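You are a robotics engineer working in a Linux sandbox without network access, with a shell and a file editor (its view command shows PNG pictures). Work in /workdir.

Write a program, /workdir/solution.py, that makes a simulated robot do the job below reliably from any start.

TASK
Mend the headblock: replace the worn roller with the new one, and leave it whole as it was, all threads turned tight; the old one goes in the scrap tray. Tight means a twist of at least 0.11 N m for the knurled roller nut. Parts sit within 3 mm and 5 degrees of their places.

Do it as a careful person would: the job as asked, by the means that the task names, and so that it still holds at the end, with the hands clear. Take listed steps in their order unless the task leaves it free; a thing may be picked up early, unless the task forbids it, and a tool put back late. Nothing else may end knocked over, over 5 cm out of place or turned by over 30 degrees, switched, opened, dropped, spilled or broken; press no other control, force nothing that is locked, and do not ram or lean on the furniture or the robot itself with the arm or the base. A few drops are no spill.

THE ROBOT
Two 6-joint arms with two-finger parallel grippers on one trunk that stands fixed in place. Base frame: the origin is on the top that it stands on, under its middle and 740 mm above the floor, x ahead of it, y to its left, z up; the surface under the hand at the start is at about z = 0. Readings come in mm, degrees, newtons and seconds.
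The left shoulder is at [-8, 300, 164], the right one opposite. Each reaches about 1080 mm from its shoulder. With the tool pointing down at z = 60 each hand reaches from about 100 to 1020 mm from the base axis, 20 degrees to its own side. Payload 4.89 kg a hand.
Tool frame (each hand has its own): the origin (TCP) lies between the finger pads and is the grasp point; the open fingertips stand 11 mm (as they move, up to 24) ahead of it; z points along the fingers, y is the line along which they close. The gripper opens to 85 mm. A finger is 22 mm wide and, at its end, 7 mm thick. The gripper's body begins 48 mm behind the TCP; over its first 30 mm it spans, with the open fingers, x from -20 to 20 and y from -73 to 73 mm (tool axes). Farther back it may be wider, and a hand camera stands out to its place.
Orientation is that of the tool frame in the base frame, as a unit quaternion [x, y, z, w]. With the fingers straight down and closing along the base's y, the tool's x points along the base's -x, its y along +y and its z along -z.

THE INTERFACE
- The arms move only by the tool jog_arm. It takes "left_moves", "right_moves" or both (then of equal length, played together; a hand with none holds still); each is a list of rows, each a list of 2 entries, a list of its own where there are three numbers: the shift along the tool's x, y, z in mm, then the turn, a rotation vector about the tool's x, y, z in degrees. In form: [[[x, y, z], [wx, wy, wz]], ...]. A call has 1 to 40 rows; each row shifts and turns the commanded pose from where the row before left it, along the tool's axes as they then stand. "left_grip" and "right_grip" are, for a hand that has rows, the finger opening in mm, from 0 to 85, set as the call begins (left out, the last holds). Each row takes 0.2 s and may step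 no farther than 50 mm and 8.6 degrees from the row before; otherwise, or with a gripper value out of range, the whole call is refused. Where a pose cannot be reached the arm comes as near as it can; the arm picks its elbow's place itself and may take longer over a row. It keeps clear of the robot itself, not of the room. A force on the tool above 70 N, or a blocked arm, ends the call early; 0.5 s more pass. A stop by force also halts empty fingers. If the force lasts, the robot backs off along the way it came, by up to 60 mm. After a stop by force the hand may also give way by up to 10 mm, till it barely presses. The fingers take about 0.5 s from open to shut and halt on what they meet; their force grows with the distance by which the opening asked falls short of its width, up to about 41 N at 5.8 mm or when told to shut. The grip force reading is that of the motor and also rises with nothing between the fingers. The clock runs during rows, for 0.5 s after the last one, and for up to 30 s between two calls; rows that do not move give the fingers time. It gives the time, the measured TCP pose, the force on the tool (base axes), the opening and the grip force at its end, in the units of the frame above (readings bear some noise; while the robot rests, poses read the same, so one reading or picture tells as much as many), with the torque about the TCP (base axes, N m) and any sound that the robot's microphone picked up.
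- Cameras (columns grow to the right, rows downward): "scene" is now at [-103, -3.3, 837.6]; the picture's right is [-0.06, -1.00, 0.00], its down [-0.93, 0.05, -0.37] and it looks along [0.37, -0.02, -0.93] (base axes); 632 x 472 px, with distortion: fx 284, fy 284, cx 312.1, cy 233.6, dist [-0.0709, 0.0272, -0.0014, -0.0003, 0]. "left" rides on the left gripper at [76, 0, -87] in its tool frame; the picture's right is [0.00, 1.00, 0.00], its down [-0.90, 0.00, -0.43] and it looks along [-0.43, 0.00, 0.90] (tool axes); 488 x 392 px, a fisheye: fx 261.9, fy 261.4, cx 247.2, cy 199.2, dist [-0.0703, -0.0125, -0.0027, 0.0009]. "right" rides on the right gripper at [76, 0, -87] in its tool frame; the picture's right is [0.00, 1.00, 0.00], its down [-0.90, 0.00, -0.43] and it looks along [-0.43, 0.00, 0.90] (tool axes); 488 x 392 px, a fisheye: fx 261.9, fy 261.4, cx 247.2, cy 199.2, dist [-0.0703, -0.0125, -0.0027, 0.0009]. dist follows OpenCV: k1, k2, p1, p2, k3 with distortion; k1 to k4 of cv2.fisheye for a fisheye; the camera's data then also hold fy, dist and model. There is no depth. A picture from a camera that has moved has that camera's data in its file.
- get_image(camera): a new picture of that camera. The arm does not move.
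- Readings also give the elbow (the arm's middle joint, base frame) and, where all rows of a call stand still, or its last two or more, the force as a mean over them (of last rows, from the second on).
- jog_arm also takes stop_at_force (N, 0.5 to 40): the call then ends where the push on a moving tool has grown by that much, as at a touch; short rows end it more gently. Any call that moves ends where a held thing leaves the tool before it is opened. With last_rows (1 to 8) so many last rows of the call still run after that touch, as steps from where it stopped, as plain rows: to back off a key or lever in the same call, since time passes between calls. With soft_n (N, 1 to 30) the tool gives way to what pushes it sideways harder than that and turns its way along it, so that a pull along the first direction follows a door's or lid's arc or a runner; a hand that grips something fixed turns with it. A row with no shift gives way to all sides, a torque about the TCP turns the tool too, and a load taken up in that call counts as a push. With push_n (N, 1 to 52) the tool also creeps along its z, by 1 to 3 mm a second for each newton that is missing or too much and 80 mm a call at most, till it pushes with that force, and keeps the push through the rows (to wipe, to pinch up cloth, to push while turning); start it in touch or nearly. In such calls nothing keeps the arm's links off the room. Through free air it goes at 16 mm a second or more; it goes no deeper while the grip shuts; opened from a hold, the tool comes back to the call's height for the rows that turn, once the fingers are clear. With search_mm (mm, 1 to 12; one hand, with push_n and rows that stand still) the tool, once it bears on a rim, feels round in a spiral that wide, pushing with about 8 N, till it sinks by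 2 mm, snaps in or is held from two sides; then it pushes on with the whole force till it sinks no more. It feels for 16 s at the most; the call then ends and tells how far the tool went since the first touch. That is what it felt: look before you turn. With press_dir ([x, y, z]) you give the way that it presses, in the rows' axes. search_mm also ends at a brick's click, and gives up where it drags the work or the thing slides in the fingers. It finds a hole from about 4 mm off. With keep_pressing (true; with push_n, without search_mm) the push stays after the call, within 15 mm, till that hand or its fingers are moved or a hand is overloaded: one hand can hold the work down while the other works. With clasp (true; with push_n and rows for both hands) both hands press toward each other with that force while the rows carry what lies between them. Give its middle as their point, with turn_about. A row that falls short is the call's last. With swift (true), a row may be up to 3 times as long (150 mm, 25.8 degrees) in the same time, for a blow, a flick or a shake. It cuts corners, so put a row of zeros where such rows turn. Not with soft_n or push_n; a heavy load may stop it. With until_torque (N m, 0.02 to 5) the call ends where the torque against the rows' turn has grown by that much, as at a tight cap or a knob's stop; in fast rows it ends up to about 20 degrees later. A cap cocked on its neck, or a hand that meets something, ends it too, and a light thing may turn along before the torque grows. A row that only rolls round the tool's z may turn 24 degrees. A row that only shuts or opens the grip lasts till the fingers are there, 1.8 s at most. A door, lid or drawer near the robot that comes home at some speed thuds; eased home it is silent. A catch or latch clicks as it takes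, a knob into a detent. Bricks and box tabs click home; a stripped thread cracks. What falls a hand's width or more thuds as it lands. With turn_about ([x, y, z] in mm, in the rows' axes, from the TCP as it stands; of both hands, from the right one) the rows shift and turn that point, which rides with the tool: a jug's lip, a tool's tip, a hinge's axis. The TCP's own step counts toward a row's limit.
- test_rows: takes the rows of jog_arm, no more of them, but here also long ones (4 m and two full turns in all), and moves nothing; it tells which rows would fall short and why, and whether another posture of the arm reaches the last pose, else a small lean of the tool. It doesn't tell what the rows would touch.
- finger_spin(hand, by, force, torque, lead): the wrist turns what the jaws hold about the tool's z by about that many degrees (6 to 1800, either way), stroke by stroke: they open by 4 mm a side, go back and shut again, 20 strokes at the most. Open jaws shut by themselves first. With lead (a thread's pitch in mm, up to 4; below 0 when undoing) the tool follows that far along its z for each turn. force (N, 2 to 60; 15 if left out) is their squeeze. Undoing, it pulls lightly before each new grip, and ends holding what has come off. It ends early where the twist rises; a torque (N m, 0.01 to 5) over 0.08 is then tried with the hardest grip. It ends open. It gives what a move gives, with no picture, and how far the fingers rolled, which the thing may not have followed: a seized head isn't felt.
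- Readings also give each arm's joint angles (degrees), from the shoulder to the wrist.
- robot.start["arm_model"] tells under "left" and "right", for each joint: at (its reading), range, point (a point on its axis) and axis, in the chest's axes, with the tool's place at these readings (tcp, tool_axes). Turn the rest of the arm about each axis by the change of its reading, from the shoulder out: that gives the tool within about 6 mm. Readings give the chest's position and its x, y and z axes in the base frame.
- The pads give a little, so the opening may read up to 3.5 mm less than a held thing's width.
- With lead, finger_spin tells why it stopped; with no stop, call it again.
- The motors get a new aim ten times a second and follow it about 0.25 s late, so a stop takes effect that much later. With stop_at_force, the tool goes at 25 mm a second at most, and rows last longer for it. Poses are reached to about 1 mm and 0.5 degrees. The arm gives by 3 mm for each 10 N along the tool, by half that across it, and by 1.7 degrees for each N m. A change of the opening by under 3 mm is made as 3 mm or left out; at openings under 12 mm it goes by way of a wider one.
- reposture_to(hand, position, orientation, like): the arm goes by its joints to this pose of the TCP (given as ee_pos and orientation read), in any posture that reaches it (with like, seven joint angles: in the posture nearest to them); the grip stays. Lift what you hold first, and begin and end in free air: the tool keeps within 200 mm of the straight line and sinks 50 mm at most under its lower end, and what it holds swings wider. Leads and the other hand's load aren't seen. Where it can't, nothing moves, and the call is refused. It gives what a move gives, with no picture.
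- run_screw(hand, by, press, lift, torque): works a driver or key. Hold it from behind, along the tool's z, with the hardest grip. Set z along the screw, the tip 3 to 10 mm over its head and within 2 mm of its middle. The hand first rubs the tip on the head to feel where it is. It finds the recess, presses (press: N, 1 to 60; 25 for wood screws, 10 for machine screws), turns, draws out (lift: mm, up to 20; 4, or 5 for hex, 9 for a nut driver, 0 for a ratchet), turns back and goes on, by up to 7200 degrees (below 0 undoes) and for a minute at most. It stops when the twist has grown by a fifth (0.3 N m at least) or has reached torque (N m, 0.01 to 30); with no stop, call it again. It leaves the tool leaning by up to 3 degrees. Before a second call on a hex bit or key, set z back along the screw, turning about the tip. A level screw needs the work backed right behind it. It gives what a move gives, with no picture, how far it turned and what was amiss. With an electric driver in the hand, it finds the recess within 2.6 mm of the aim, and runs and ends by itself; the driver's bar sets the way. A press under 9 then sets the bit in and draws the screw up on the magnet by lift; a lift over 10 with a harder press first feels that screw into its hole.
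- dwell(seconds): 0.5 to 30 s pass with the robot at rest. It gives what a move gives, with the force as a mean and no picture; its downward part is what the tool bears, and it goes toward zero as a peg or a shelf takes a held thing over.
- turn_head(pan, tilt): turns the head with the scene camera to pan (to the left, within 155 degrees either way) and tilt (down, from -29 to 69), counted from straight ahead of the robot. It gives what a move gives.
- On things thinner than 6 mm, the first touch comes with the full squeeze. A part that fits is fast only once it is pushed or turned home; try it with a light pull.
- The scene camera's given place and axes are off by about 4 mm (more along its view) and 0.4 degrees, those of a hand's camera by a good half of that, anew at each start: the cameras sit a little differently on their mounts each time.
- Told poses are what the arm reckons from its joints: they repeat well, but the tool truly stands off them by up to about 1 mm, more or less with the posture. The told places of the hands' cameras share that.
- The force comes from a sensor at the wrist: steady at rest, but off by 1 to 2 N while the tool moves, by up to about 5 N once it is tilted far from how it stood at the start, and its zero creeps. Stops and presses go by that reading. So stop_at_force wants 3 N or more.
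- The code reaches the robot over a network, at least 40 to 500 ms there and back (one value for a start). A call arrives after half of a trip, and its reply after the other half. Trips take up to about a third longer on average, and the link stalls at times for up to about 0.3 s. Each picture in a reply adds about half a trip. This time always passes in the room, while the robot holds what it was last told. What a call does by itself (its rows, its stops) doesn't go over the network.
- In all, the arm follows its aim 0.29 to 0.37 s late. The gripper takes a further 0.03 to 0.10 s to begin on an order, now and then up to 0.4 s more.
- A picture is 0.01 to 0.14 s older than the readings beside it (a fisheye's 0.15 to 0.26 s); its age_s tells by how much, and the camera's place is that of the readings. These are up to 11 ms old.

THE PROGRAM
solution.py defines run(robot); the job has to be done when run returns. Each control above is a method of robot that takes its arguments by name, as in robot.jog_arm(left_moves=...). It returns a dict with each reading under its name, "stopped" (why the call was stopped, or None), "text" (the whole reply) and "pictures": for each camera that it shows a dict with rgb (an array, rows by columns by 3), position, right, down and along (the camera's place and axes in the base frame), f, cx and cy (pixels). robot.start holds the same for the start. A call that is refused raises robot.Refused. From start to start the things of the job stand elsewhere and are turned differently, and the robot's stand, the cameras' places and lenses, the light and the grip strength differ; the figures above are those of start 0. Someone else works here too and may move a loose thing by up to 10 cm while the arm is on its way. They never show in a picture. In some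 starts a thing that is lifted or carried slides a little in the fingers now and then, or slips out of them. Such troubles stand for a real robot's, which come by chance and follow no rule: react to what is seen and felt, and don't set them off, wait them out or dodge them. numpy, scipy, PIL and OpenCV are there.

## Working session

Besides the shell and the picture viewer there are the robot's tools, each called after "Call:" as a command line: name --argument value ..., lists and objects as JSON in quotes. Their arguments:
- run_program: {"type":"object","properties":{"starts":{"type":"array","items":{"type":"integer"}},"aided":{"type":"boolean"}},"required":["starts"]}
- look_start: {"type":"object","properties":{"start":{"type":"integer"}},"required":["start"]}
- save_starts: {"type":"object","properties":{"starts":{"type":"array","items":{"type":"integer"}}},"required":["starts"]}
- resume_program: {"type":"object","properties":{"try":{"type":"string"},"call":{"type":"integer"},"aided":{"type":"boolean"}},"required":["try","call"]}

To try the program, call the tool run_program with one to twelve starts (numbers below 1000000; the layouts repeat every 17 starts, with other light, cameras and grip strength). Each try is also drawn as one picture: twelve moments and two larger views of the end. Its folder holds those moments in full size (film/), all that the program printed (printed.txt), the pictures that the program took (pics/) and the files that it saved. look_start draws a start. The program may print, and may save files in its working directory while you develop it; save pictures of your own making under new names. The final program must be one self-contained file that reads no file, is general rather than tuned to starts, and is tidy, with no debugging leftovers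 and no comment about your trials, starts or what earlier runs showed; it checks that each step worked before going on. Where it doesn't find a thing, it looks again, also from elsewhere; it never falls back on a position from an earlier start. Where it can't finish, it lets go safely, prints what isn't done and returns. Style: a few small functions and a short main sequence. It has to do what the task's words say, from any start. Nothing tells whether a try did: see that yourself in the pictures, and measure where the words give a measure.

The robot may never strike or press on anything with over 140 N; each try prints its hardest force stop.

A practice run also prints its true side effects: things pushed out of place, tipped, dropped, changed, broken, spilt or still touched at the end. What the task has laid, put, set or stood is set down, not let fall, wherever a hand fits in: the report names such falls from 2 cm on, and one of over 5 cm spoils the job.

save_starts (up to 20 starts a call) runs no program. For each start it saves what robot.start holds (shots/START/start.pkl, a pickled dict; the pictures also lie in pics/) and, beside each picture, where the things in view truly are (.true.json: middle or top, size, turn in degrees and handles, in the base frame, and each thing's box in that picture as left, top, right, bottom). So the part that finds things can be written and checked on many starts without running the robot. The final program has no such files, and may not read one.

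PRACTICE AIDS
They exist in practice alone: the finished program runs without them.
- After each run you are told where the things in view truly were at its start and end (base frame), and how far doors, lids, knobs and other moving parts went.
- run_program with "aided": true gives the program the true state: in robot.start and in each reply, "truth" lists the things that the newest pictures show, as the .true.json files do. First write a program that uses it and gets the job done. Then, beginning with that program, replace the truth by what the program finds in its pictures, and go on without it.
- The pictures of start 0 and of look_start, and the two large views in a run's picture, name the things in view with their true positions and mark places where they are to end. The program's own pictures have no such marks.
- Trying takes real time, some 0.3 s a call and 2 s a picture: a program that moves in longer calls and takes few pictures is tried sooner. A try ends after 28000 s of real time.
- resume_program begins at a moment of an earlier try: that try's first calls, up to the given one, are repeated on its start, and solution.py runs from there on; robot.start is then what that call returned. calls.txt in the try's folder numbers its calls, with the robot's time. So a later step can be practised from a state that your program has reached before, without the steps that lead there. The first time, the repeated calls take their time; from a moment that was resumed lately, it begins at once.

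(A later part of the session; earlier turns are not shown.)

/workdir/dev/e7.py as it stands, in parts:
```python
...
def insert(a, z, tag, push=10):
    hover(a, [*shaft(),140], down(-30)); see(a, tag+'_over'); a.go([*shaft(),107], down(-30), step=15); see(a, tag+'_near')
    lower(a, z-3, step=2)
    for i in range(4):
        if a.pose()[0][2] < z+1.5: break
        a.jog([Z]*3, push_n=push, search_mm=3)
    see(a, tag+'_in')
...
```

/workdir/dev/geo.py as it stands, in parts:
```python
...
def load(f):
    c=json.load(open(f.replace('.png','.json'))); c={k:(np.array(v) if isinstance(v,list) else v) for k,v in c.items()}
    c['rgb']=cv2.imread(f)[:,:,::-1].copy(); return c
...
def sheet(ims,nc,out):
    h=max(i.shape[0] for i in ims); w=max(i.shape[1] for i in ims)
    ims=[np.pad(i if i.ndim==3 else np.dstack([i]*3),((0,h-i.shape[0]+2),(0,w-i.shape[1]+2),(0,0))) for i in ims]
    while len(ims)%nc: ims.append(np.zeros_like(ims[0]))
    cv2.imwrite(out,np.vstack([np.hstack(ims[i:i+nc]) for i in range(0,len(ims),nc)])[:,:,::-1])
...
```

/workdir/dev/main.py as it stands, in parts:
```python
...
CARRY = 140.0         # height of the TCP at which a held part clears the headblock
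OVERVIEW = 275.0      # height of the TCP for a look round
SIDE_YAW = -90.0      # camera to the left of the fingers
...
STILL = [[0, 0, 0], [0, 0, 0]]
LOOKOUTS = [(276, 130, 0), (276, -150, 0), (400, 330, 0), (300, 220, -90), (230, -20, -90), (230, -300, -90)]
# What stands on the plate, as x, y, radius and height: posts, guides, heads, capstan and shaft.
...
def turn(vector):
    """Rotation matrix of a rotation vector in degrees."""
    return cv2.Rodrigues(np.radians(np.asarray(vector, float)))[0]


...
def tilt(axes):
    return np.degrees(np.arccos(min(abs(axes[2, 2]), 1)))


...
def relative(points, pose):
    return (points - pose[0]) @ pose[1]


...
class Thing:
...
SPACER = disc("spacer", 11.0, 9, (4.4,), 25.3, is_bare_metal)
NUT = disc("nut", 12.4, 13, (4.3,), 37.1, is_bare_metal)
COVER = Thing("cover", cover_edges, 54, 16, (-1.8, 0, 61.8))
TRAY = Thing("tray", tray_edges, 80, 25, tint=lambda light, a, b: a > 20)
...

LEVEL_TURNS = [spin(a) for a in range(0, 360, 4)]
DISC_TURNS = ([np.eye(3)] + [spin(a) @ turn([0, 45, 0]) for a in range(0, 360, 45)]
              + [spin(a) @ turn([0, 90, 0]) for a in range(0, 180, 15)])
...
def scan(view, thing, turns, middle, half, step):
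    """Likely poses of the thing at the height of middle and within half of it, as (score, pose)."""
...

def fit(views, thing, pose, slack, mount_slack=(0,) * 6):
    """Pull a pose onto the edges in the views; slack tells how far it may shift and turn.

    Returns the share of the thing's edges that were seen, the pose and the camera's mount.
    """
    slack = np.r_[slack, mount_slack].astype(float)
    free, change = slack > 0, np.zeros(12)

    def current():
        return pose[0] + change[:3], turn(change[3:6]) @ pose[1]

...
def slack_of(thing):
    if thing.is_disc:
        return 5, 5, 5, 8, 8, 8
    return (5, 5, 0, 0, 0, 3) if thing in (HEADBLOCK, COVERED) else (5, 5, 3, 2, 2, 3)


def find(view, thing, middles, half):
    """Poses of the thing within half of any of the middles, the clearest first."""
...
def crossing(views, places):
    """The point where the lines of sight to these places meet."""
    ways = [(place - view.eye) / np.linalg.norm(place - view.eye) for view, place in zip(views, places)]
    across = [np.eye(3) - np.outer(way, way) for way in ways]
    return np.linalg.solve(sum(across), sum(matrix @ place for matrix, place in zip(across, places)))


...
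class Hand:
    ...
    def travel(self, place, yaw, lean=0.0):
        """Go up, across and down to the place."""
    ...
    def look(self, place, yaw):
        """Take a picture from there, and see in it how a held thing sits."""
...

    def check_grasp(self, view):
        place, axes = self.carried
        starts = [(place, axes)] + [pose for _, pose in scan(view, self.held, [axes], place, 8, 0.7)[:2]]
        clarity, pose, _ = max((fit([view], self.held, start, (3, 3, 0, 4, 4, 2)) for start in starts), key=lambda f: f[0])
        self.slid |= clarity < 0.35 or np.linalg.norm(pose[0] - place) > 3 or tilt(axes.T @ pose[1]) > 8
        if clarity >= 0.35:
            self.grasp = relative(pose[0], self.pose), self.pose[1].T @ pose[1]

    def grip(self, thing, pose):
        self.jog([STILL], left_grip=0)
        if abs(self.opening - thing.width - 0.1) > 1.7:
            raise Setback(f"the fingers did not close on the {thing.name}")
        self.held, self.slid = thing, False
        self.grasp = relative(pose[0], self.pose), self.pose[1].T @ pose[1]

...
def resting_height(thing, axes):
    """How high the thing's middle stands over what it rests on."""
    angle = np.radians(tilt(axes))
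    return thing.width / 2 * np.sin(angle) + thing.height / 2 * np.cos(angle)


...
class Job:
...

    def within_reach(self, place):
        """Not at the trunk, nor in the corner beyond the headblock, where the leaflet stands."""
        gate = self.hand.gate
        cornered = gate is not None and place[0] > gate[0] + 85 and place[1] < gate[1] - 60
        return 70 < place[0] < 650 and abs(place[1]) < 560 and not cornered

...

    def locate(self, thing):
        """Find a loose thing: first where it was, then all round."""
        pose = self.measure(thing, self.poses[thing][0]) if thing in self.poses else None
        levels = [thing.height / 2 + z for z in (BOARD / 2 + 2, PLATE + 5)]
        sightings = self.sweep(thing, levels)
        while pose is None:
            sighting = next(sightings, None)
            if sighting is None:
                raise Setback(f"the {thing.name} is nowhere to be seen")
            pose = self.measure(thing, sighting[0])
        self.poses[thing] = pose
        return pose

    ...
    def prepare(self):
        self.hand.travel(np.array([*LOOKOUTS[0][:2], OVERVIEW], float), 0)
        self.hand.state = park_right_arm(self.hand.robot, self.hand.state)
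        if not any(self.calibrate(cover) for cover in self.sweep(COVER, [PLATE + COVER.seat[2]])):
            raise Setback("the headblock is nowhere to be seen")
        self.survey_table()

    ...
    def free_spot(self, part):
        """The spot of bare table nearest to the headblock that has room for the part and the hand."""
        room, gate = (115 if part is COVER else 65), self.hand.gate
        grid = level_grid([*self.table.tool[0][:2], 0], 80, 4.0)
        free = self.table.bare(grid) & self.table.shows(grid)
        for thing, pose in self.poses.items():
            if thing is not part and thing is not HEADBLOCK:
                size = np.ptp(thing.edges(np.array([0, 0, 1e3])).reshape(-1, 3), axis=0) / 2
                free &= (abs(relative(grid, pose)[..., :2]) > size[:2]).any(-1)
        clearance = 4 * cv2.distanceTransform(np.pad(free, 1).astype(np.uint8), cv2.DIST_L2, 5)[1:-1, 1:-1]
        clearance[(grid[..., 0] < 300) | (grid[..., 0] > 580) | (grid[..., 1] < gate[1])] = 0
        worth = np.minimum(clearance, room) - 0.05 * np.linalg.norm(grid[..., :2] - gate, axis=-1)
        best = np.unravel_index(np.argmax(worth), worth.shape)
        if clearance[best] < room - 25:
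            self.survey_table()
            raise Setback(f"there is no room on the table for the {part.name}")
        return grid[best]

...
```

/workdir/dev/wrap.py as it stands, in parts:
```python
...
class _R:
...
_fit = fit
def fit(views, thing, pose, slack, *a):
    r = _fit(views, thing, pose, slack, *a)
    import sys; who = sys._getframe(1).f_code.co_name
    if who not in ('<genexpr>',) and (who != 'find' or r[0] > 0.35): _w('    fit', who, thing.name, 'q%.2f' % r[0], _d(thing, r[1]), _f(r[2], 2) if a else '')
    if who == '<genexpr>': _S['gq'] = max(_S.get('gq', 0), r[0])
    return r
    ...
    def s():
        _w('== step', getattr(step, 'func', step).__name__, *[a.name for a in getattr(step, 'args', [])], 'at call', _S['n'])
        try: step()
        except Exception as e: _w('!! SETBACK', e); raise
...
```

```bash
cd /workdir; ls runs/009_start19 | head -5; ls runs/009_start19/pics | wc -l; wc -l runs/009_start19/log.txt; cut -c1-150 runs/009_start19/log.txt | grep -v "^  #.* jog t[0-9]* [-0-9.,]* F [-0-9,]* w[0-9.]* *$" | head -150
```

```text
calls.txt
film
film.png
log.txt
p001.pkl
86
260 runs/009_start19/log.txt
== step prepare at call 0
#4 p1 277,130,275 yaw 0
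    fit find cover q0.74 210.8,-168.7,99.4 tilt 0.3 hd 0.3 err -2.2,1.3,4.4 T0 
    fit find cover q0.45 184.1,-116.1,88.3 tilt 2.5 hd 0.9 err -28.9,53.9,-6.7 T0 
    fit find cover q0.61 527.1,60.0,94.8 tilt 8.1 hd -179.8 err 314.1,230.0,-0.2 T0 
#6 p2 210,-168,160 yaw 90
    fit find cover q0.83 211.2,-171.9,99.3 tilt 0.1 hd 0.1 err -1.8,-1.9,4.3 T0 
#8 p3 211,-168,160 yaw -0
    fit find cover q0.89 210.9,-168.7,97.8 tilt 0.1 hd 0.2 err -2.1,1.3,2.8 T0 
#10 p4 211,-169,160 yaw -90
    fit find cover q0.83 212.5,-171.2,98.1 tilt 1.3 hd 0.1 err -0.5,-1.2,3.1 T0 
    fit calibrate covered headblock q0.78 213.7,-170.2,33.2 tilt 0.0 hd 0.2 err -1.3,-0.2,-22.8 T0 -0.65,-0.79,4.37,-0.17,-0.00,-0.04
#12 p5 399,291,273 yaw 0
== step take_off cover at call 12
#14 p6 212,-171,160 yaw -90
    fit sight_headblock covered headblock q0.81 213.5,-169.7,33.2 tilt 0.0 hd 0.2 err -1.5,0.3,-22.8 T0 
  #16 jog t43 211.8,-169.7,160.4 F -0,0,0 w67.1 left_g=67
  #17 jog t46 211.7,-169.4,122.1 F -0,0,0 w67.1 stop_a=7
  #18 jog t49 211.9,-169.6,109.8 F -0,0,0 w67.1 stop_a=6
  #19 jog t51 213.1,-169.5,110.3 F 3,1,2 w54.1 left_g=0
  #20 jog t53 211.4,-168.9,144.9 F -0,0,-1 w54.1  heard: pop
#22 p7 404,266,139 yaw -90
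    grasp cover q0.87 -0.6,-1.2,15.3 tilt 2.7 
  #24 jog t65 404.4,267.3,36.9 F 0,0,-1 w54.1 stop_a=7
  #25 jog t69 404.6,267.7,23.6 F -0,-0,1 w54.1 stop_a=6 stopped in row 13 (left hand): the force on the tool changed by as much as was asked; the comm
  #26 jog t70 404.6,267.7,23.6 F 0,0,0 w67.1 left_g=67
== step take_off nut at call 27
#29 p8 200,-207,141 yaw -30
    fit sight_headblock headblock q0.80 213.7,-169.9,33.2 tilt 0.0 hd 0.2 err -1.3,0.1,-22.8 T0 
  #31 jog t80 201.8,-208.1,140.9 F -0,0,-0 w38.5 left_g=37.8
  #32 jog t83 202.8,-207.7,102.0 F -0,0,0 w38.5 stop_a=7
  #33 jog t86 201.4,-207.7,89.1 F 0,1,0 w38.5 stop_a=6
  #34 fin t162 202.5,-208.3,91.9 F -0,1,-0 w38.5 by=-900 force=25 lead=-1.25 fingers rolled: -841.0 strokes: 7
  #35 fin t227 202.7,-207.0,95.2 F -0,0,-1 w38.5 by=-900 force=25 lead=-1.25 fingers rolled: -720.0 strokes: 5
  #36 fin t289 202.8,-207.8,102.1 F -0,0,-1 w25.5 by=-900 force=25 lead=-1.25 fingers rolled: -720.0 strokes: 5 stopped: it has come off its thread an
  #37 jog t290 202.7,-207.8,102.1 F -0,0,-1 w25.5 left_g=0
#40 p9 494,211,141 yaw -90
    grasp nut q0.69 -0.6,-1.3,18.8 tilt 1.8 
  #42 jog t308 496.1,211.4,39.2 F 0,0,-0 w25.5 stop_a=7
  #43 jog t311 495.9,211.1,25.6 F -0,0,0 w25.5 stop_a=6 stopped in row 12 (left hand): the force on the tool changed by as much as was asked; the comm
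  #44 jog t312 495.9,211.1,25.5 F 0,-0,-0 w37.7 left_g=37.8
== step take_off spacer at call 45
#47 p10 200,-206,142 yaw -30
    fit sight_headblock headblock q0.79 213.3,-169.6,33.2 tilt 0.0 hd 0.1 err -0.7,0.4,-22.8 T0 
  #49 jog t323 202.0,-208.3,143.0 F 0,0,-0 w34.3 left_g=35
  #50 jog t327 201.2,-207.6,91.1 F 0,0,0 w34.3 stop_a=7
  #51 jog t329 201.0,-207.9,79.3 F -0,0,0 w34.3 stop_a=6
  #52 jog t331 201.2,-207.5,79.5 F 1,2,1 w21.6 left_g=0
#55 p11 311,371,138 yaw -90
    grasp spacer q0.66 -1.1,-1.1,21.0 tilt 1.5 
  #57 jog t346 312.1,371.8,39.6 F 0,-0,-0 w21.6 stop_a=7
  #58 jog t349 312.6,372.0,25.4 F 0,0,1 w21.6 stop_a=6 stopped in row 13 (left hand): the force on the tool changed by as much as was asked; the comma
  #59 jog t350 312.5,372.0,25.3 F -0,0,0 w34.3 left_g=35
== step scrap worn roller at call 60
#62 p12 201,-207,140 yaw -30
    fit sight_headblock headblock q0.78 213.3,-169.9,33.2 tilt 0.0 hd 0.0 err -0.7,0.1,-22.8 T0 
  #64 jog t361 201.6,-208.3,139.9 F -0,0,0 w42.4 left_g=42.4
  #65 jog t365 201.7,-208.6,77.2 F 0,-0,0 w42.4 stop_a=7
  #66 jog t367 201.7,-206.9,65.2 F -0,0,0 w42.4 stop_a=6
  #67 jog t369 201.7,-206.8,65.3 F -0,1,1 w33.5 left_g=0
#70 p13 277,129,276 yaw -0
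    grasp worn roller q0.70 0.5,-0.2,19.3 tilt 2.5 
    fit find tray q0.93 157.1,148.2,30.3 tilt 1.2 hd 104.0 err -0.9,-0.8,2.3 T0 
    fit find tray q0.91 157.7,147.9,32.8 tilt 1.9 hd 104.1 err -0.3,-1.1,4.8 T0 
    fit find tray q0.49 162.1,127.9,29.6 tilt 1.7 hd 104.0 err 4.1,-21.1,1.6 T0 
    fit find tray q0.91 157.7,147.9,32.8 tilt 1.9 hd 104.1 err -0.3,-1.1,4.8 T0 
#72 p14 206,78,140 yaw -90
    grasp worn roller q0.64 -1.4,-1.1,19.3 tilt 2.3 
    fit find tray q0.91 157.4,148.8,29.3 tilt 1.4 hd 104.1 err -0.6,-0.2,1.3 T0 
#74 p15 158,148,140 yaw -90
    grasp worn roller q0.69 -1.7,-1.0,19.3 tilt 2.0 
    fit find tray q0.89 156.7,151.2,29.8 tilt 0.2 hd 104.0 err -1.3,2.2,1.8 T0 
    fit measure tray q0.80 157.2,148.8,29.0 tilt 1.8 hd 104.1 err -0.8,-0.2,1.0 T0 
  #76 jog t393 158.0,150.7,60.5 F 0,0,-0 w33.5 stop_a=7
  #77 jog t396 158.0,150.7,46.3 F 0,-0,1 w33.5 stop_a=6 stopped in row 13 (left hand): the force on the tool changed by as much as was asked; the comm
  #78 jog t397 157.9,150.7,46.2 F 0,0,-0 w42.4 left_g=42.4
#81 p16 207,78,140 yaw -90
    fit find tray q0.91 157.4,148.9,28.8 tilt 1.5 hd 104.1 err -0.6,-0.1,0.8 T0 
#83 p17 158,149,139 yaw -90
    fit find tray q0.89 156.4,151.0,30.2 tilt 1.6 hd 104.0 err -1.6,2.0,2.2 T0 
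    fit measure tray q0.75 157.0,148.8,28.2 tilt 1.1 hd 104.1 err -1.0,-0.2,0.2 T0 
#85 p18 207,79,141 yaw -90
    fit find worn roller q0.76 156.2,149.1,25.9 tilt 2.2 hd 3.6 err -1.8,-0.9,-1.1 T0 
    fit find worn roller q0.36 166.5,190.6,29.2 tilt 90.0 hd 103.6 err 8.5,40.6,2.2 T0 
#87 p19 156,148,140 yaw -90
    fit find worn roller q0.70 156.8,148.8,25.1 tilt 1.3 hd 0.3 err -1.2,-1.2,-1.9 T0 
    fit measure worn roller q0.71 156.6,149.3,26.5 tilt 1.5 hd 3.3 err -1.4,-0.7,-0.5 T0 
== step slip_on new roller at call 87
#89 p20 276,130,275 yaw 0
    fit find new roller q0.74 267.9,108.2,46.1 tilt 15.3 hd 0.8 err -6.1,3.2,23.1 T0 
    fit find new roller q0.80 272.9,104.9,21.7 tilt 2.5 hd -0.0 err -1.1,-0.1,-1.3 T0 
    fit find new roller q0.51 161.8,90.9,46.4 tilt 85.9 hd -76.2 err -112.2,-14.1,23.4 T0 
    fit find new roller q0.45 234.7,-177.7,19.3 tilt 64.5 hd 112.7 err -39.3,-282.7,-3.7 T0 
#91 p21 222,36,139 yaw -90
    fit find new roller q0.86 272.9,105.0,22.5 tilt 2.0 hd 3.9 err -1.1,0.0,-0.5 T0 
#93 p22 273,105,140 yaw -90
    fit find new roller q0.86 273.0,104.7,22.4 tilt 0.8 hd 1.4 err -1.0,-0.3,-0.6 T0 
    fit measure new roller q0.86 272.8,105.0,23.2 tilt 1.3 hd 9.2 err -1.2,0.0,0.2 T0 
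  #95 jog t431 272.7,105.3,140.3 F 0,0,-0 w42.4 left_g=42.8
  #96 jog t435 272.8,105.2,54.1 F 0,0,-0 w42.4 stop_a=7
  #97 jog t438 272.7,105.1,42.6 F -0,0,0 w42.4 stop_a=6
  #98 jog t440 272.5,105.2,42.7 F -0,0,0 w33.5 left_g=0
#101 p23 202,-209,139 yaw -30
    grasp new roller q0.78 -0.3,-0.7,19.5 tilt 3.1 
    fit sight_headblock headblock q0.77 213.3,-169.5,33.2 tilt 0.0 hd 0.1 err -0.7,0.5,-22.8 T0 
  #103 jog t451 201.6,-206.5,101.4 F -0,-0,0 w33.5 stop_a=7
  #104 jog t454 201.8,-206.9,91.1 F 0,0,0 w33.5 stop_a=6 stopped in row 11 (left hand): the force on the tool changed by as much as was asked; the com
  #105 jog t459 201.9,-207.5,65.5 F -0,0,0 w33.5 push_n=10 search=3 the left tool went since the first touch: [0.4, -0.7, -25.7] stopped in row 3 (lef
  #106 jog t461 201.9,-207.5,65.4 F 0,-0,-0 w42.4 left_g=42.8
#108 p24 202,-207,140 yaw -30
    fit sight_headblock headblock q0.78 213.2,-169.6,33.2 tilt 0.0 hd 0.0 err -0.8,0.4,-22.8 T0 
    fit confirm_seated new roller q0.66 201.2,-207.8,46.7 tilt 1.2 hd 0.0 err -1.8,0.2,0.7 T0 
== step slip_on spacer at call 108
#110 p25 263,300,140 yaw -90
    fit find spacer q0.86 310.3,370.8,9.4 tilt 4.6 hd 0.3 err -1.7,-0.2,4.4 T0 
#112 p26 311,371,141 yaw -90
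    fit find spacer q0.85 311.2,372.4,9.1 tilt 2.6 hd -0.3 err -0.8,1.4,4.1 T0 
    fit measure spacer q0.83 311.5,370.5,5.5 tilt 11.7 hd 0.0 err -0.5,-0.5,0.5 T0 
  #114 jog t474 311.9,370.4,140.7 F -0,0,-0 w34.8 left_g=35
  #115 jog t480 311.0,370.3,37.3 F 0,-1,-0 w34.3 stop_a=7
  #116 jog t482 311.8,370.2,24.8 F -0,0,0 w34.3 stop_a=6
  #117 jog t484 311.8,370.2,24.8 F 0,0,0 w22.1 left_g=0
#120 p27 204,-207,140 yaw -30
    grasp spacer q0.74 1.2,-0.8,19.3 tilt 1.2 SLID
    fit sight_headblock headblock q0.77 213.4,-169.9,33.2 tilt 0.0 hd 0.0 err -0.6,0.1,-22.8 T0 
!! SETBACK the spacer has slid in the fingers
#123 p28 311,370,141 yaw -90
    grasp spacer q0.68 0.3,-1.3,19.3 tilt 0.6 SLID
  #125 jog t506 312.5,371.1,36.6 F 0,0,-0 w22.1 stop_a=7
  #126 jog t509 312.6,371.1,24.7 F 0,0,1 w22.1 stop_a=6 stopped in row 12 (left hand): the force on the tool changed by as much as was asked; the comm
  #127 jog t511 312.5,371.1,24.7 F 0,0,0 w34.8 left_g=35
== step slip_on spacer at call 128
#130 p29 262,302,140 yaw -90
    fit find spacer q0.84 309.5,371.0,11.1 tilt 4.3 hd 0.6 err -2.5,-0.0,6.1 T0 
#132 p30 310,370,140 yaw -90
    fit find spacer q0.87 311.2,373.0,10.7 tilt 1.9 hd -0.2 err -0.8,2.0,5.7 T0 
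    fit measure spacer q0.79 311.3,370.7,5.2 tilt 7.7 hd 0.3 err -0.7,-0.3,0.2 T0 
  #134 jog t522 311.7,371.2,139.9 F 0,-0,-1 w34.8 left_g=35
  #135 jog t527 311.7,370.5,37.1 F -0,-0,-0 w34.8 stop_a=7
  #136 jog t530 311.6,370.6,24.0 F 0,-0,-0 w34.8 stop_a=6
  #137 jog t531 311.6,370.5,23.9 F -0,0,-0 w0.0 left_g=0
!! SETBACK the fingers did not close on the spacer
  #138 jog t533 311.6,370.5,23.9 F 0,-0,-0 w38.0 left_g=38
== step slip_on spacer at call 139
#141 p31 262,301,140 yaw -90
#143 p32 400,330,275 yaw -0
    fit find spacer q0.78 492.8,212.3,15.9 tilt 43.2 hd 134.8 err 202.8,-244.7,10.9 T0 
    fit find spacer q0.80 289.5,453.6,15.2 tilt 2.6 hd 1.6 err -0.5,-3.4,10.2 T0 
    fit find spacer q0.65 477.7,223.2,42.4 tilt 6.1 hd 3.9 err 187.7,-233.8,37.4 T0 
    fit find spacer q0.80 292.5,443.4,42.9 tilt 1.0 hd -2.6 err 2.5,-13.6,37.9 T0 
```

```bash
cd /workdir; cat > dev/lg.sh <<'E'
#!/bin/bash
# usage: lg.sh rundir from_pattern nlines
awk -v p="$2" '$0~p{f=1} f' /workdir/runs/$1/log.txt | grep -v "fit find" | sed 's/stopped in row \([0-9]*\) (left hand): the force.*/TOUCH \1/; s/the left tool went since the first touch/went/; s/stopped in row [0-9]* (left hand)//' | cut -c1-${W:-135} | head -${3:-30}
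E
chmod +x dev/lg.sh; dev/lg.sh 009_start19 "^#143" 48 | grep -v "fit find"; python3 - <<'E'
import sys; sys.path.insert(0,'/workdir/dev')
from geo import *
ims=[cv2.imdecode(pickle.load(open('/workdir/runs/009_start19/p%03d.pkl'%i,'rb'))['pic']['rgb'],-1) for i in (5,11,26,32)]
sheet(ims,4,'/workdir/v/a.png')
E
```

```text
#143 p32 400,330,275 yaw -0
  #144 jog t551 239.2,383.2,177.3 F -0,0,0 w38.0 
!! SETBACK the hand did not get where it was sent (out of reach)
== step slip_on spacer at call 144
  #145 jog t553 260.9,300.7,140.4 F -0,0,0 w38.0 
#146 p33 261,301,140 yaw -90
  #147 jog t558 400.5,330.3,274.7 F -1,0,-1 w38.0 
#148 p34 400,330,275 yaw -0
  #149 jog t566 242.2,373.4,167.7 F -0,-0,0 w38.0 
!! SETBACK the hand did not get where it was sent (out of reach)
== step slip_on spacer at call 149
  #150 jog t568 261.3,300.6,139.8 F 0,-0,0 w38.0 
#151 p35 261,301,140 yaw -90
  #152 jog t573 400.7,329.6,274.8 F 0,-0,-0 w38.0 
#153 p36 401,330,275 yaw 0
  #154 jog t581 242.2,374.5,166.1 F 0,-0,-0 w38.0 
!! SETBACK the hand did not get where it was sent (out of reach)
== step slip_on spacer at call 154
  #155 jog t583 260.6,300.0,139.9 F 0,0,0 w38.0 
#156 p37 261,300,140 yaw -90
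  #157 jog t588 401.2,331.0,274.2 F -0,0,0 w38.0 
#158 p38 401,331,274 yaw -0
  #159 jog t596 443.2,141.9,139.9 F 0,-0,0 w38.0 
#160 p39 443,142,140 yaw -90
  #161 jog t599 491.1,212.2,139.7 F -0,-0,-0 w38.0 
#162 p40 491,212,140 yaw -90
    fit measure spacer q0.65 493.8,211.7,12.9 tilt 7.6 hd 0.8 err 203.8,-245.3,7.9 T0 
  #163 jog t602 494.2,210.8,140.5 F -0,0,-1 w38.0 
  #164 jog t604 494.2,210.8,140.5 F -0,0,-1 w34.8 left_g=35
  #165 jog t609 493.0,212.7,44.2 F 0,-0,0 w34.8 stop_a=7
  #166 jog t611 493.5,211.6,32.3 F -0,0,0 w34.8 stop_a=6
  #167 jog t613 493.5,211.5,32.4 F -0,-0,0 w26.0 left_g=0
!! SETBACK the fingers did not close on the spacer
== step withdraw at call 167
  #168 jog t614 493.5,211.5,32.3 F -0,-0,0 w37.7 left_g=38
  #169 jog t617 493.4,211.4,140.1 F -0,0,-1 w37.7 
  #170 jog t621 276.9,130.0,275.7 F 0,0,-0 w37.7 
cpu 21 pics 40
```

View /workdir/v/a.png

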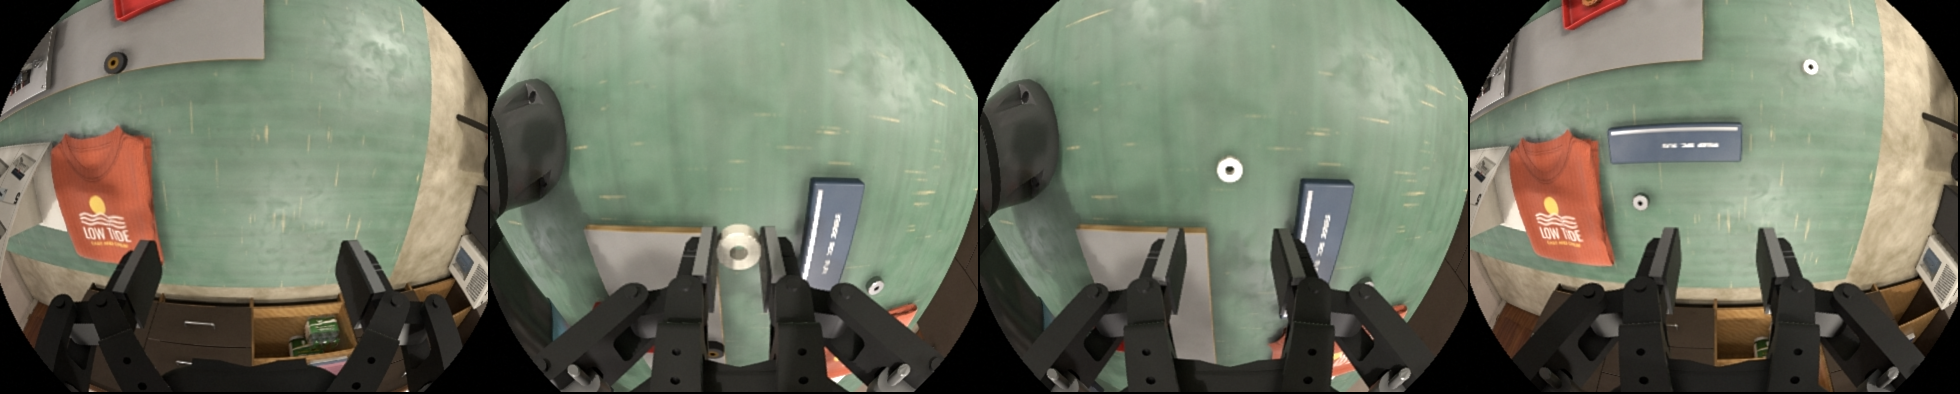

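```bash
cd /workdir; cat > dev/ed.py <<'E'
import sys
class F:
    def __init__(s,p='/workdir/dev/main.py'): s.p=p; s.s=open(p).read()
    def rep(s,a,b):
        assert s.s.count(a)==1,(s.s.count(a),a); s.s=s.s.replace(a,b)
    def between(s,a,b,new):
        assert s.s.count(a)==1,(s.s.count(a),a); i=s.s.index(a); j=s.s.index(b,i+1); s.s=s.s[:i]+new+s.s[j:]
    def save(s,wrap=True):
        open(s.p,'w').write(s.s); open('/workdir/solution.py','w').write(s.s+(open('/workdir/dev/wrap.py').read() if wrap else '')); compile(s.s,'m','exec')
E
python3 - <<'E'
import sys; sys.path.insert(0,'/workdir/dev')
from ed import F
f=F()
f.rep("LOOKOUTS = [(276, 130, 0), (276, -150, 0), (400, 330, 0),","REST = (276.0, 130.0, OVERVIEW)\nLOOKOUTS = [(276, -150, 0), (276, 130, 0), (400, 330, 0),")
f.rep('COVER = Thing("cover", cover_edges, 54, 16, (-1.8, 0, 61.8))','COVER = Thing("cover", cover_edges, 54, 16, (-1.8, 0, 61.8), lambda light, a, b: abs(a) < 9 and b < 8, clarity=0.55)')
f.rep('def fit(views, thing, pose, slack, mount_slack=(0,) * 6):\n    """Pull a pose onto the edges in the views; slack tells how far it may shift and turn.','def fit(views, thing, pose, slack, mount_slack=(0,) * 6, frame=np.eye(3)):\n    """Pull a pose onto the edges in the views; slack tells how far it may shift and turn in the frame.')
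f.rep("return pose[0] + change[:3], turn(change[3:6]) @ pose[1]","return pose[0] + frame @ change[:3], turn(frame @ change[3:6]) @ pose[1]")
f.between("    def check_grasp","    def grip(",'''    def check_grasp(self, view):
        (place, axes), tool = self.carried, self.pose[1]
        starts = [(place, axes)] + [pose for _, pose in scan(view, self.held, [axes], place, 8, 0.7)[:2]]
        fits = [fit([view], self.held, start, (3, 2, 0, 0, 4, 1), frame=tool) for start in starts]
        clarity, pose, _ = max(fits, key=lambda result: result[0])
        self.slid |= clarity < 0.35 or abs((pose[0] - place) @ tool[:, 0]) > 3 or tilt(axes.T @ pose[1]) > 7
        if clarity >= 0.35:
            self.grasp = relative(pose[0], self.pose), tool.T @ pose[1]

''')
f.between("    def within_reach","    def locate(",'''    def leeway(self, places):
        """How far places are from the arm's base, the trunk and the corner beyond the headblock, where the leaflet stands."""
        x, y, gate = places[..., 0], places[..., 1], self.hand.gate
        corner = 450 - x if gate is None else np.maximum(gate[0] + 85 - x, y - gate[1] + 60)
        return np.min([np.hypot(x - 60, y - 420) - 205, np.hypot(x, y) - 90, corner, 690 - x], 0)

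    def sweep(self, thing, levels):
        """Look round from one lookout after another, and yield what may be the thing."""
        near = self.poses[thing][0][:2] if thing in self.poses else self.hand.gate
        lookouts = LOOKOUTS if near is None else sorted(LOOKOUTS, key=lambda at: np.linalg.norm(near - at[:2]) - at[2])
        half = 60 if thing.is_disc else 150
        for x, y, yaw in lookouts:
            view = self.hand.look([x, y, OVERVIEW], yaw)
            ticks = np.arange(half - 300, 300, 2 * half)
            middles = [[x + dx, y + dy, z] for dx in ticks for dy in ticks for z in levels]
            yield from (pose for pose in find(view, thing, middles, half + 4) if self.leeway(pose[0]) > 0)

    def measure(self, thing, place):
        """The pose of the thing from two close views, or None if it is not near that place."""
        aside = max(np.array([[70, -40], [-70, -40], [0, -80]]), key=lambda offset: self.leeway(place[:2] + offset))
        views, places = [], []
        for offset in (aside, 0):
            views.append(self.hand.look([*(place[:2] + offset), max(CARRY, place[2] + 65)], SIDE_YAW))
            found = find(views[-1], thing, [place], 40)
            if not found:
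                return None
            place, axes = found[0]
            places.append(place)
        clarity, pose, _ = fit(views, thing, (crossing(views, places), axes), slack_of(thing))
        if thing in LOOKALIKE and fit(views, LOOKALIKE[thing], pose, slack_of(thing))[0] > clarity:
            return None
        if thing.is_disc and tilt(pose[1]) < 18:
            pose = fit(views, thing, (pose[0], np.eye(3)), (3, 3, 3, 0, 0, 0))[1]
        return pose if clarity > thing.clarity and -4 < pose[0][2] - resting_height(thing, pose[1]) < 95 else None

''')
f.rep("\nLEVEL_TURNS =","LOOKALIKE = {NUT: SPACER, SPACER: NUT}\n\nLEVEL_TURNS =")
f.rep("clearance[(grid[..., 0] < 300) | (grid[..., 0] > 580) | (grid[..., 1] < gate[1])] = 0","clearance[(self.leeway(grid) < 125) | (grid[..., 1] < gate[1])] = 0")
f.s=f.s.replace("self.hand.travel(np.array([*LOOKOUTS[0][:2], OVERVIEW], float), 0)","self.hand.travel(np.array(REST), 0)")
f.save()
w=F('/workdir/dev/wrap.py'); w.rep("def fit(views, thing, pose, slack, *a):\n    r = _fit(views, thing, pose, slack, *a)","def fit(views, thing, pose, slack, *a, **k):\n    r = _fit(views, thing, pose, slack, *a, **k)")
w.s=w.s.replace("'<genexpr>'","'check_grasp'"); open(w.p,'w').write(w.s); f.save()
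E
python3 -c "import solution"
```

```text
(no output)
```

Call:
run_program --starts '[19,20,30]' --aided true

```text
start 19: the program ran to its end; ended at 968 s after 228 calls; force stops 0; side effects: none; picture: runs/010_start19/film.png
truly, at the start (base frame, mm): new roller middle [274.0, 105.0, 23.0], turned -98.0 degrees; head cover middle [213.0, -170.0, 95.0], turned -90.0 degrees; worn roller middle [203.0, -208.0, 46.0], turned -90.0 degrees; scrap tray top [158.0, 149.0, 19.0], turned -76.0 degrees; headblock leaflet middle [454.0, -286.0, 133.0], turned -96.0 degrees; crew t-shirt middle [509.0, 40.0, 11.0], its own corners (two of the hem, then the upper outer ends) [[389.0, 16.0, 11.0], [389.0, 83.0, 8.0], [480.0, 112.0, 9.0], [477.0, -33.0, 11.0]], the middle of its top edge [385.0, 39.0, 7.0], 26% lying open; headblock middle [215.0, -170.0, 56.0], turned -90.0 degrees
truly, at the end (base frame, mm): new roller middle [202.0, -207.0, 46.0], turned -68.0 degrees; knurled roller nut middle [201.0, -207.0, 70.0], turned -143.0 degrees; head cover middle [193.0, -148.0, 70.0], turned -103.0 degrees; worn roller middle [157.0, 148.0, 27.0], turned -150.0 degrees; scrap tray top [158.0, 149.0, 19.0], turned -76.0 degrees; scrap tray middle [158.0, 149.0, 28.0], turned -76.0 degrees; headblock board middle [215.0, 0.0, 8.0], turned -90.0 degrees; crew t-shirt middle [509.0, 40.0, 11.0], its own corners (two of the hem, then the upper outer ends) [[389.0, 16.0, 11.0], [389.0, 83.0, 8.0], [480.0, 112.0, 9.0], [477.0, -33.0, 11.0]], the middle of its top edge [385.0, 39.0, 7.0], 26% lying open; headblock middle [214.0, -170.0, 56.0], turned -91.0 degrees
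Setback: the hand did not get where it was sent (out of reach)
Setback: the headblock is not to be made out
Setback: the headblock is not to be made out
Setback: the headblock is not to be made out
Setback: the headblock is not to be made out
Setback: the headblock is not to be made out
Not done: refit the cover

start 20: the program ran to its end; ended at 1180 s after 501 calls; force stops 0; side effects: none; picture: runs/010_start20/film.png
truly, at the start (base frame, mm): new roller middle [121.0, 148.0, 17.0], turned -97.0 degrees; roller spacer middle [203.0, -208.0, 59.0], turned -90.0 degrees; head cover middle [213.0, -170.0, 95.0], turned -90.0 degrees; worn roller middle [203.0, -208.0, 46.0], turned -90.0 degrees; scrap tray top [243.0, 142.0, 19.0], turned -37.0 degrees; crew t-shirt middle [509.0, 40.0, 11.0], its own corners (two of the hem, then the upper outer ends) [[389.0, 16.0, 11.0], [389.0, 83.0, 8.0], [480.0, 112.0, 9.0], [477.0, -33.0, 11.0]], the middle of its top edge [385.0, 39.0, 7.0], 26% lying open; headblock leaflet middle [502.0, -336.0, 133.0], turned -72.0 degrees; headblock middle [215.0, -170.0, 56.0], turned -90.0 degrees; scrap tray middle [243.0, 142.0, 28.0], turned -37.0 degrees
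truly, at the end (base frame, mm): new roller middle [202.0, -207.0, 46.0], turned -139.0 degrees; roller spacer middle [202.0, -207.0, 59.0], turned 152.0 degrees; knurled roller nut middle [212.0, -233.0, 62.0], turned -63.0 degrees; head cover middle [404.0, 264.0, 8.0], turned -90.0 degrees; worn roller middle [243.0, 142.0, 27.0], turned -150.0 degrees; scrap tray top [243.0, 142.0, 19.0], turned -37.0 degrees; scrap tray middle [243.0, 142.0, 28.0], turned -37.0 degrees; headblock board middle [215.0, 0.0, 8.0], turned -90.0 degrees; crew t-shirt middle [509.0, 40.0, 11.0], its own corners (two of the hem, then the upper outer ends) [[389.0, 16.0, 11.0], [389.0, 83.0, 8.0], [480.0, 112.0, 9.0], [477.0, -33.0, 11.0]], the middle of its top edge [385.0, 39.0, 7.0], 26% lying open; headblock middle [215.0, -170.0, 56.0], turned -90.0 degrees
Setback: the nut did not come tight (the grip shut on nothing)
Setback: the nut is nowhere to be seen
Setback: the nut is nowhere to be seen
Setback: the nut is nowhere to be seen
Setback: the nut is nowhere to be seen
Setback: the nut is nowhere to be seen
Not done: screw the nut tight, refit the cover

start 30: the program ran to its end; ended at 939 s after 280 calls; force stops 0; side effects: none; picture: runs/010_start30/film.png
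truly, at the start (base frame, mm): new roller middle [131.0, 126.0, 17.0], turned -42.0 degrees; head cover middle [213.0, -170.0, 95.0], turned -90.0 degrees; worn roller middle [203.0, -208.0, 46.0], turned -90.0 degrees; scrap tray top [263.0, 175.0, 19.0], turned -82.0 degrees; headblock leaflet middle [481.0, -329.0, 133.0], turned -97.0 degrees; crew t-shirt middle [509.0, 40.0, 11.0], its own corners (two of the hem, then the upper outer ends) [[389.0, 16.0, 11.0], [389.0, 83.0, 8.0], [480.0, 112.0, 9.0], [477.0, -33.0, 11.0]], the middle of its top edge [385.0, 39.0, 7.0], 26% lying open
truly, at the end (base frame, mm): new roller middle [202.0, -205.0, 46.0], turned -93.0 degrees; knurled roller nut middle [203.0, -206.0, 70.0], turned -122.0 degrees; head cover middle [213.0, -168.0, 95.0], turned -91.0 degrees; worn roller middle [262.0, 173.0, 27.0], turned -150.0 degrees; scrap tray top [263.0, 175.0, 19.0], turned -82.0 degrees; scrap tray middle [263.0, 175.0, 28.0], turned -82.0 degrees; headblock board middle [215.0, 0.0, 8.0], turned -90.0 degrees; crew t-shirt middle [509.0, 40.0, 11.0], its own corners (two of the hem, then the upper outer ends) [[389.0, 16.0, 11.0], [389.0, 83.0, 8.0], [480.0, 112.0, 9.0], [477.0, -33.0, 11.0]], the middle of its top edge [385.0, 39.0, 7.0], 26% lying open; headblock middle [215.0, -168.0, 56.0], turned -91.0 degrees
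Setback: the fingers met something on the way to the cover
Setback: the hand did not get where it was sent (out of reach)
Setback: the hand did not get where it was sent (out of reach)
Setback: the hand did not get where it was sent (out of reach)
Setback: the hand did not get where it was sent (out of reach)
Setback: the hand did not get where it was sent (out of reach)
Not done: refit the cover
```

```bash
cd /workdir; dev/lg.sh 010_start19 "step snap_on" 22; echo ------; dev/lg.sh 010_start20 "step screw_on" 24 | tail -15; echo -----; dev/lg.sh 010_start30 "step snap_on" 42
```

```text
== step snap_on cover at call 148
  #149 jog t744 475.0,223.3,140.7 F 0,-0,-0 w38.5 
#150 p33 475,223,141 yaw -90
  #151 jog t747 403.8,262.4,139.4 F 0,-0,-0 w38.5 
#152 p34 404,262,139 yaw -90
    fit measure cover q0.83 404.3,262.9,8.4 tilt 2.0 hd -0.3 err -0.7,-0.1,0.4 T0 
  #153 jog t750 404.2,263.3,139.5 F 0,-0,-0 w38.5 
  #154 jog t751 404.2,263.2,139.4 F 1,-0,-1 w67.1 left_g=67
  #155 jog t756 404.8,261.5,34.8 F 0,-0,-0 w67.1 stop_a=7
  #156 jog t759 404.6,262.5,22.9 F -0,0,-1 w67.1 stop_a=6
  #157 jog t761 404.4,262.5,22.9 F 0,-0,-0 w54.1 left_g=0
  #158 jog t764 403.9,262.4,57.1 F 0,0,-1 w54.1 
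  #159 jog t768 153.3,-168.7,171.5 F 0,0,-1 w54.1 
#160 p35 153,-169,172 yaw -90
    grasp cover q0.71 0.1,-1.3,14.5 tilt 2.1 
    fit sight_headblock headblock q0.64 212.7,-162.7,33.2 tilt 0.0 hd -0.3 err -1.3,7.3,-22.8 T0 
  #161 jog t771 212.0,-163.2,140.2 F 0,0,-1 w54.1 
  #162 jog t773 212.1,-162.6,123.5 F -0,0,-1 w54.1 stop_a=7
  #163 jog t775 212.1,-162.7,118.9 F 0,-0,0 w54.1 stop_a=6 TOUCH 7
  #164 jog t782 211.9,-157.9,113.6 F 0,0,-0 w54.1 push_n=10 search=3 went: [-0.2, 4.6, -5.3] : it sank and bears again, or is held from
  #165 jog t784 211.8,-157.9,113.2 F -4,8,30 w54.1 push_n=30
  #166 jog t785 211.7,-157.8,113.2 F 0,0,-0 w67.1 left_g=67
------
  #182 jog t576 497.8,221.3,139.9 F 1,1,-0 w38.0 left_g=37.8
  #183 jog t580 498.9,222.5,34.8 F -0,1,0 w38.0 stop_a=7
  #184 jog t583 498.4,222.5,24.0 F 1,1,-0 w38.0 stop_a=6
  #185 jog t584 498.5,222.5,24.1 F 1,1,-0 w26.0 left_g=0
  #186 jog t586 498.6,222.5,59.1 F 0,1,-1 w26.0 
  #187 jog t591 202.7,-210.2,137.8 F 1,1,-1 w26.0 
#188 p40 203,-210,138 yaw -30
    grasp nut q0.71 -0.9,-0.4,19.8 tilt 0.8 
    fit sight_headblock headblock q0.76 215.9,-171.6,33.2 tilt 0.0 hd -0.2 err 0.9,-1.6,-22.8 T0 
  #189 jog t593 203.0,-208.2,140.2 F 1,0,-0 w26.0 
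  #190 jog t595 203.0,-208.9,101.1 F 0,1,-0 w26.0 stop_a=7
  #191 jog t597 203.1,-209.0,98.7 F -0,1,-0 w26.0 stop_a=6 TOUCH 5
  #192 fin t618 203.0,-208.2,95.1 F 1,1,-0 w7.6 by=1.08e+03 force=25 lead=1.25 torque=0.16 fingers rolled: 190.0 strokes: 2 stopped: th
!! SETBACK the nut did not come tight (the grip shut on nothing)
  #193 jog t619 203.0,-208.2,95.1 F 0,0,-0 w38.0 left_g=38
-----
== step snap_on cover at call 181
  #182 jog t749 477.3,226.4,140.2 F 0,-0,0 w38.8 
#183 p39 477,226,140 yaw -90
  #184 jog t752 407.7,266.0,140.1 F 1,-0,0 w38.8 
#185 p40 408,266,140 yaw -90
    fit measure cover q0.79 408.2,266.3,8.3 tilt 1.2 hd -0.2 err 1.2,0.3,0.3 T0 
  #186 jog t754 408.8,265.8,139.8 F 1,0,0 w38.8 
  #187 jog t755 408.8,265.8,139.8 F 1,0,1 w67.5 left_g=67
  #188 jog t760 408.1,265.9,34.9 F 0,-0,1 w67.5 stop_a=7
  #189 jog t762 408.5,266.0,32.0 F -0,-0,3 w67.9 stop_a=6 TOUCH 6
  #190 jog t763 408.5,265.9,32.9 F 0,0,0 w67.5 
!! SETBACK the fingers met something on the way to the cover
  #191 jog t764 408.5,265.9,33.0 F 0,0,0 w67.5 left_g=67.5
  #192 jog t767 407.9,266.0,139.6 F 0,-0,-0 w67.5 
== step snap_on cover at call 192
  #193 jog t769 479.2,226.5,139.7 F -0,0,0 w67.5 
#194 p41 479,226,140 yaw -90
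  #195 jog t774 399.9,329.6,274.7 F 0,0,0 w67.5 
#196 p42 400,330,275 yaw 0
  #197 jog t781 472.8,221.8,140.7 F 0,1,1 w67.5 
#198 p43 473,222,141 yaw -90
  #199 jog t784 475.4,303.5,139.1 F 0,0,0 w67.5 
#200 p44 475,304,139 yaw -90
    fit measure cover q0.80 475.8,303.0,10.4 tilt 1.3 hd 1.9 err 1.8,1.0,2.4 T0 
  #201 jog t786 476.4,303.4,139.4 F 0,-0,0 w67.5 
  #202 jog t788 476.4,303.4,139.3 F 0,0,1 w67.5 left_g=67
  #203 jog t792 476.9,303.5,36.1 F -0,0,1 w67.5 stop_a=7
  #204 jog t795 475.4,302.6,24.9 F 0,-0,0 w67.5 stop_a=6
  #205 jog t797 475.3,302.6,25.1 F -1,0,3 w53.9 left_g=0
  #206 jog t799 475.7,302.7,60.3 F 0,0,-1 w53.9 
  #207 jog t804 156.6,-170.0,170.1 F 0,0,0 w53.9 
#208 p45 157,-170,170 yaw -90
    grasp cover q0.55 2.3,2.0,14.7 tilt 0.8 
    fit sight_headblock headblock q0.63 215.8,-161.8,33.2 tilt 0.0 hd -0.5 err 1.8,7.2,-22.8 T0 
  #209 jog t806 212.9,-164.2,140.8 F 0,0,0 w53.9 
  #210 jog t808 212.2,-164.3,123.4 F 0,0,-0 w53.9 stop_a=7
  #211 jog t810 212.5,-164.2,121.1 F 0,0,1 w53.9 stop_a=6 TOUCH 5
  #212 jog t817 212.4,-168.5,112.9 F -0,1,2 w53.9 push_n=10 search=3 went: [0.1, -4.3, -8.2] : it sank and bears again, or is held from
  #213 jog t819 212.4,-168.3,111.7 F -3,8,29 w53.9 push_n=30 heard: snap
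  #214 jog t821 212.4,-168.3,111.7 F 0,0,0 w67.5 left_g=67
  #215 jog t823 214.1,-162.4,148.4 F 0,-0,0 w67.5 
!! SETBACK the hand did not get where it was sent (out of reach)
```

```bash
cd /workdir; for s in 19 30; do dev/lg.sh 010_start$s "step screw_on" 40 | grep -A11 "grasp nut" | grep -v "^#" | head -11; echo ---; done; dev/lg.sh 010_start30 "^  #215" 12; cat > dev/pv.py <<'E'
import sys; sys.path.insert(0,'/workdir/dev')
from geo import *
ims=[]
for a in sys.argv[2:]:
    run,ids=a.split(':')
    for i in ids.split(','):
        im=cv2.imdecode(pickle.load(open('/workdir/runs/%s/p%03d.pkl'%(run,int(i)),'rb'))['pic']['rgb'],-1); cv2.putText(im,run[-4:]+' p'+i,(4,12),0,0.45,(255,255,0),1); ims.append(im)
sheet(ims,int(sys.argv[1]),'/workdir/v/a.png')
E
python3 dev/pv.py 4 010_start19:35 010_start20:40,41,42; grep "^#" runs/010_start20/log.txt | sed -n 41,44p; grep -i "nut" runs/010_start20/film/* -l 2>/dev/null | head -2; ls runs/010_start20/film
```

```text
    grasp nut q0.72 -1.5,-0.7,20.6 tilt 1.2 
    fit sight_headblock headblock q0.76 213.0,-170.2,33.2 tilt 0.0 hd -0.2 err -1.0,-0.2,-22.8 T0 
  #141 jog t550 201.1,-207.4,140.4 F -0,-0,-0 w26.0 
  #142 jog t552 200.2,-206.8,101.2 F -1,-0,0 w26.0 stop_a=7
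  #143 jog t554 200.0,-206.8,99.6 F 0,0,1 w26.0 stop_a=6 TOUCH 4
  #144 fin t620 202.2,-208.0,96.9 F 0,-0,-0 w39.5 by=1.08e+03 force=25 lead=1.25 torque=0.16 fingers rolled: 1080.0 strokes: 7
  #145 fin t684 201.6,-207.6,94.5 F 0,-0,-0 w38.5 by=1.08e+03 force=25 lead=1.25 torque=0.16 fingers rolled: 910.0 strokes: 6
  #146 fin t733 201.2,-207.7,92.6 F 0,0,-0 w38.5 by=1.08e+03 force=25 lead=1.25 torque=0.16 fingers rolled: 483.0 strokes: 5 stopped: t
  #147 jog t738 200.7,-207.9,140.2 F 0,-0,-1 w38.5 
    fit sight_headblock headblock q0.78 212.4,-169.6,33.2 tilt 0.0 hd -0.4 err -1.6,0.4,-22.8 T0 
    fit confirm_seated nut q0.51 200.2,-207.6,70.4 tilt 2.2 hd -0.4 err -0.8,-0.6,0.4 T0 
---
    grasp nut q0.63 -1.3,0.8,19.8 tilt 1.4 
    fit sight_headblock headblock q0.77 216.2,-169.3,33.2 tilt 0.0 hd -0.3 err 1.2,-0.3,-22.8 T0 
  #174 jog t581 202.5,-207.4,139.6 F -0,0,0 w25.9 
  #175 jog t584 202.5,-207.7,102.5 F 0,0,0 w25.9 stop_a=7
  #176 jog t586 203.2,-207.4,95.4 F 0,-0,1 w25.9 stop_a=6 TOUCH 6
  #177 fin t651 202.8,-206.7,91.9 F 0,0,0 w38.8 by=1.08e+03 force=25 lead=1.25 torque=0.16 fingers rolled: 1080.0 strokes: 7
  #178 fin t714 202.3,-206.5,88.7 F 0,0,0 w38.8 by=1.08e+03 force=25 lead=1.25 torque=0.16 fingers rolled: 910.0 strokes: 6
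  #179 fin t739 202.2,-206.5,88.1 F -0,-0,1 w38.8 by=1.08e+03 force=25 lead=1.25 torque=0.16 fingers rolled: 133.0 strokes: 3 stopped: 
  #180 jog t744 203.5,-207.1,140.0 F 0,0,0 w38.8 
    fit sight_headblock headblock q0.78 216.0,-168.5,33.2 tilt 0.0 hd -0.6 err 2.0,0.5,-22.8 T0 
    fit confirm_seated nut q0.51 203.6,-206.5,70.7 tilt 0.8 hd -0.5 err 1.6,0.5,0.7 T0 
---
  #215 jog t823 214.1,-162.4,148.4 F 0,-0,0 w67.5 
!! SETBACK the hand did not get where it was sent (out of reach)
== step snap_on cover at call 215
  #216 jog t824 214.1,-161.3,159.5 F 0,0,0 w67.5 
#217 p46 214,-161,160 yaw -90
    fit sight_headblock covered headblock q0.80 215.4,-168.5,33.2 tilt 0.0 hd -0.6 err 1.4,0.5,-22.8 T0 
  #218 jog t826 213.6,-168.6,159.4 F -0,0,0 w67.5 
  #219 jog t827 213.7,-168.5,159.4 F -0,0,0 w67.5 left_g=67
  #220 jog t830 213.8,-168.8,121.6 F 0,-0,1 w67.2 stop_a=7
  #221 jog t832 213.8,-168.9,110.2 F 0,0,1 w67.2 stop_a=6
  #222 jog t834 212.3,-168.9,110.4 F -3,0,1 w53.9 left_g=0
  #223 jog t836 213.5,-168.5,145.7 F -0,0,-1 w53.9  heard: pop
#196 p41 134,-250,139 yaw -90
#198 p42 277,-150,275 yaw -0
#200 p43 134,-252,140 yaw -90
#202 p44 211,-212,140 yaw -90
00_0s.png
01_31s.png
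02_52s.png
03_77s.png
04_289s.png
05_363s.png
06_435s.png
07_543s.png
08_685s.png
09_850s.png
10_997s.png
11_1180s.png
```

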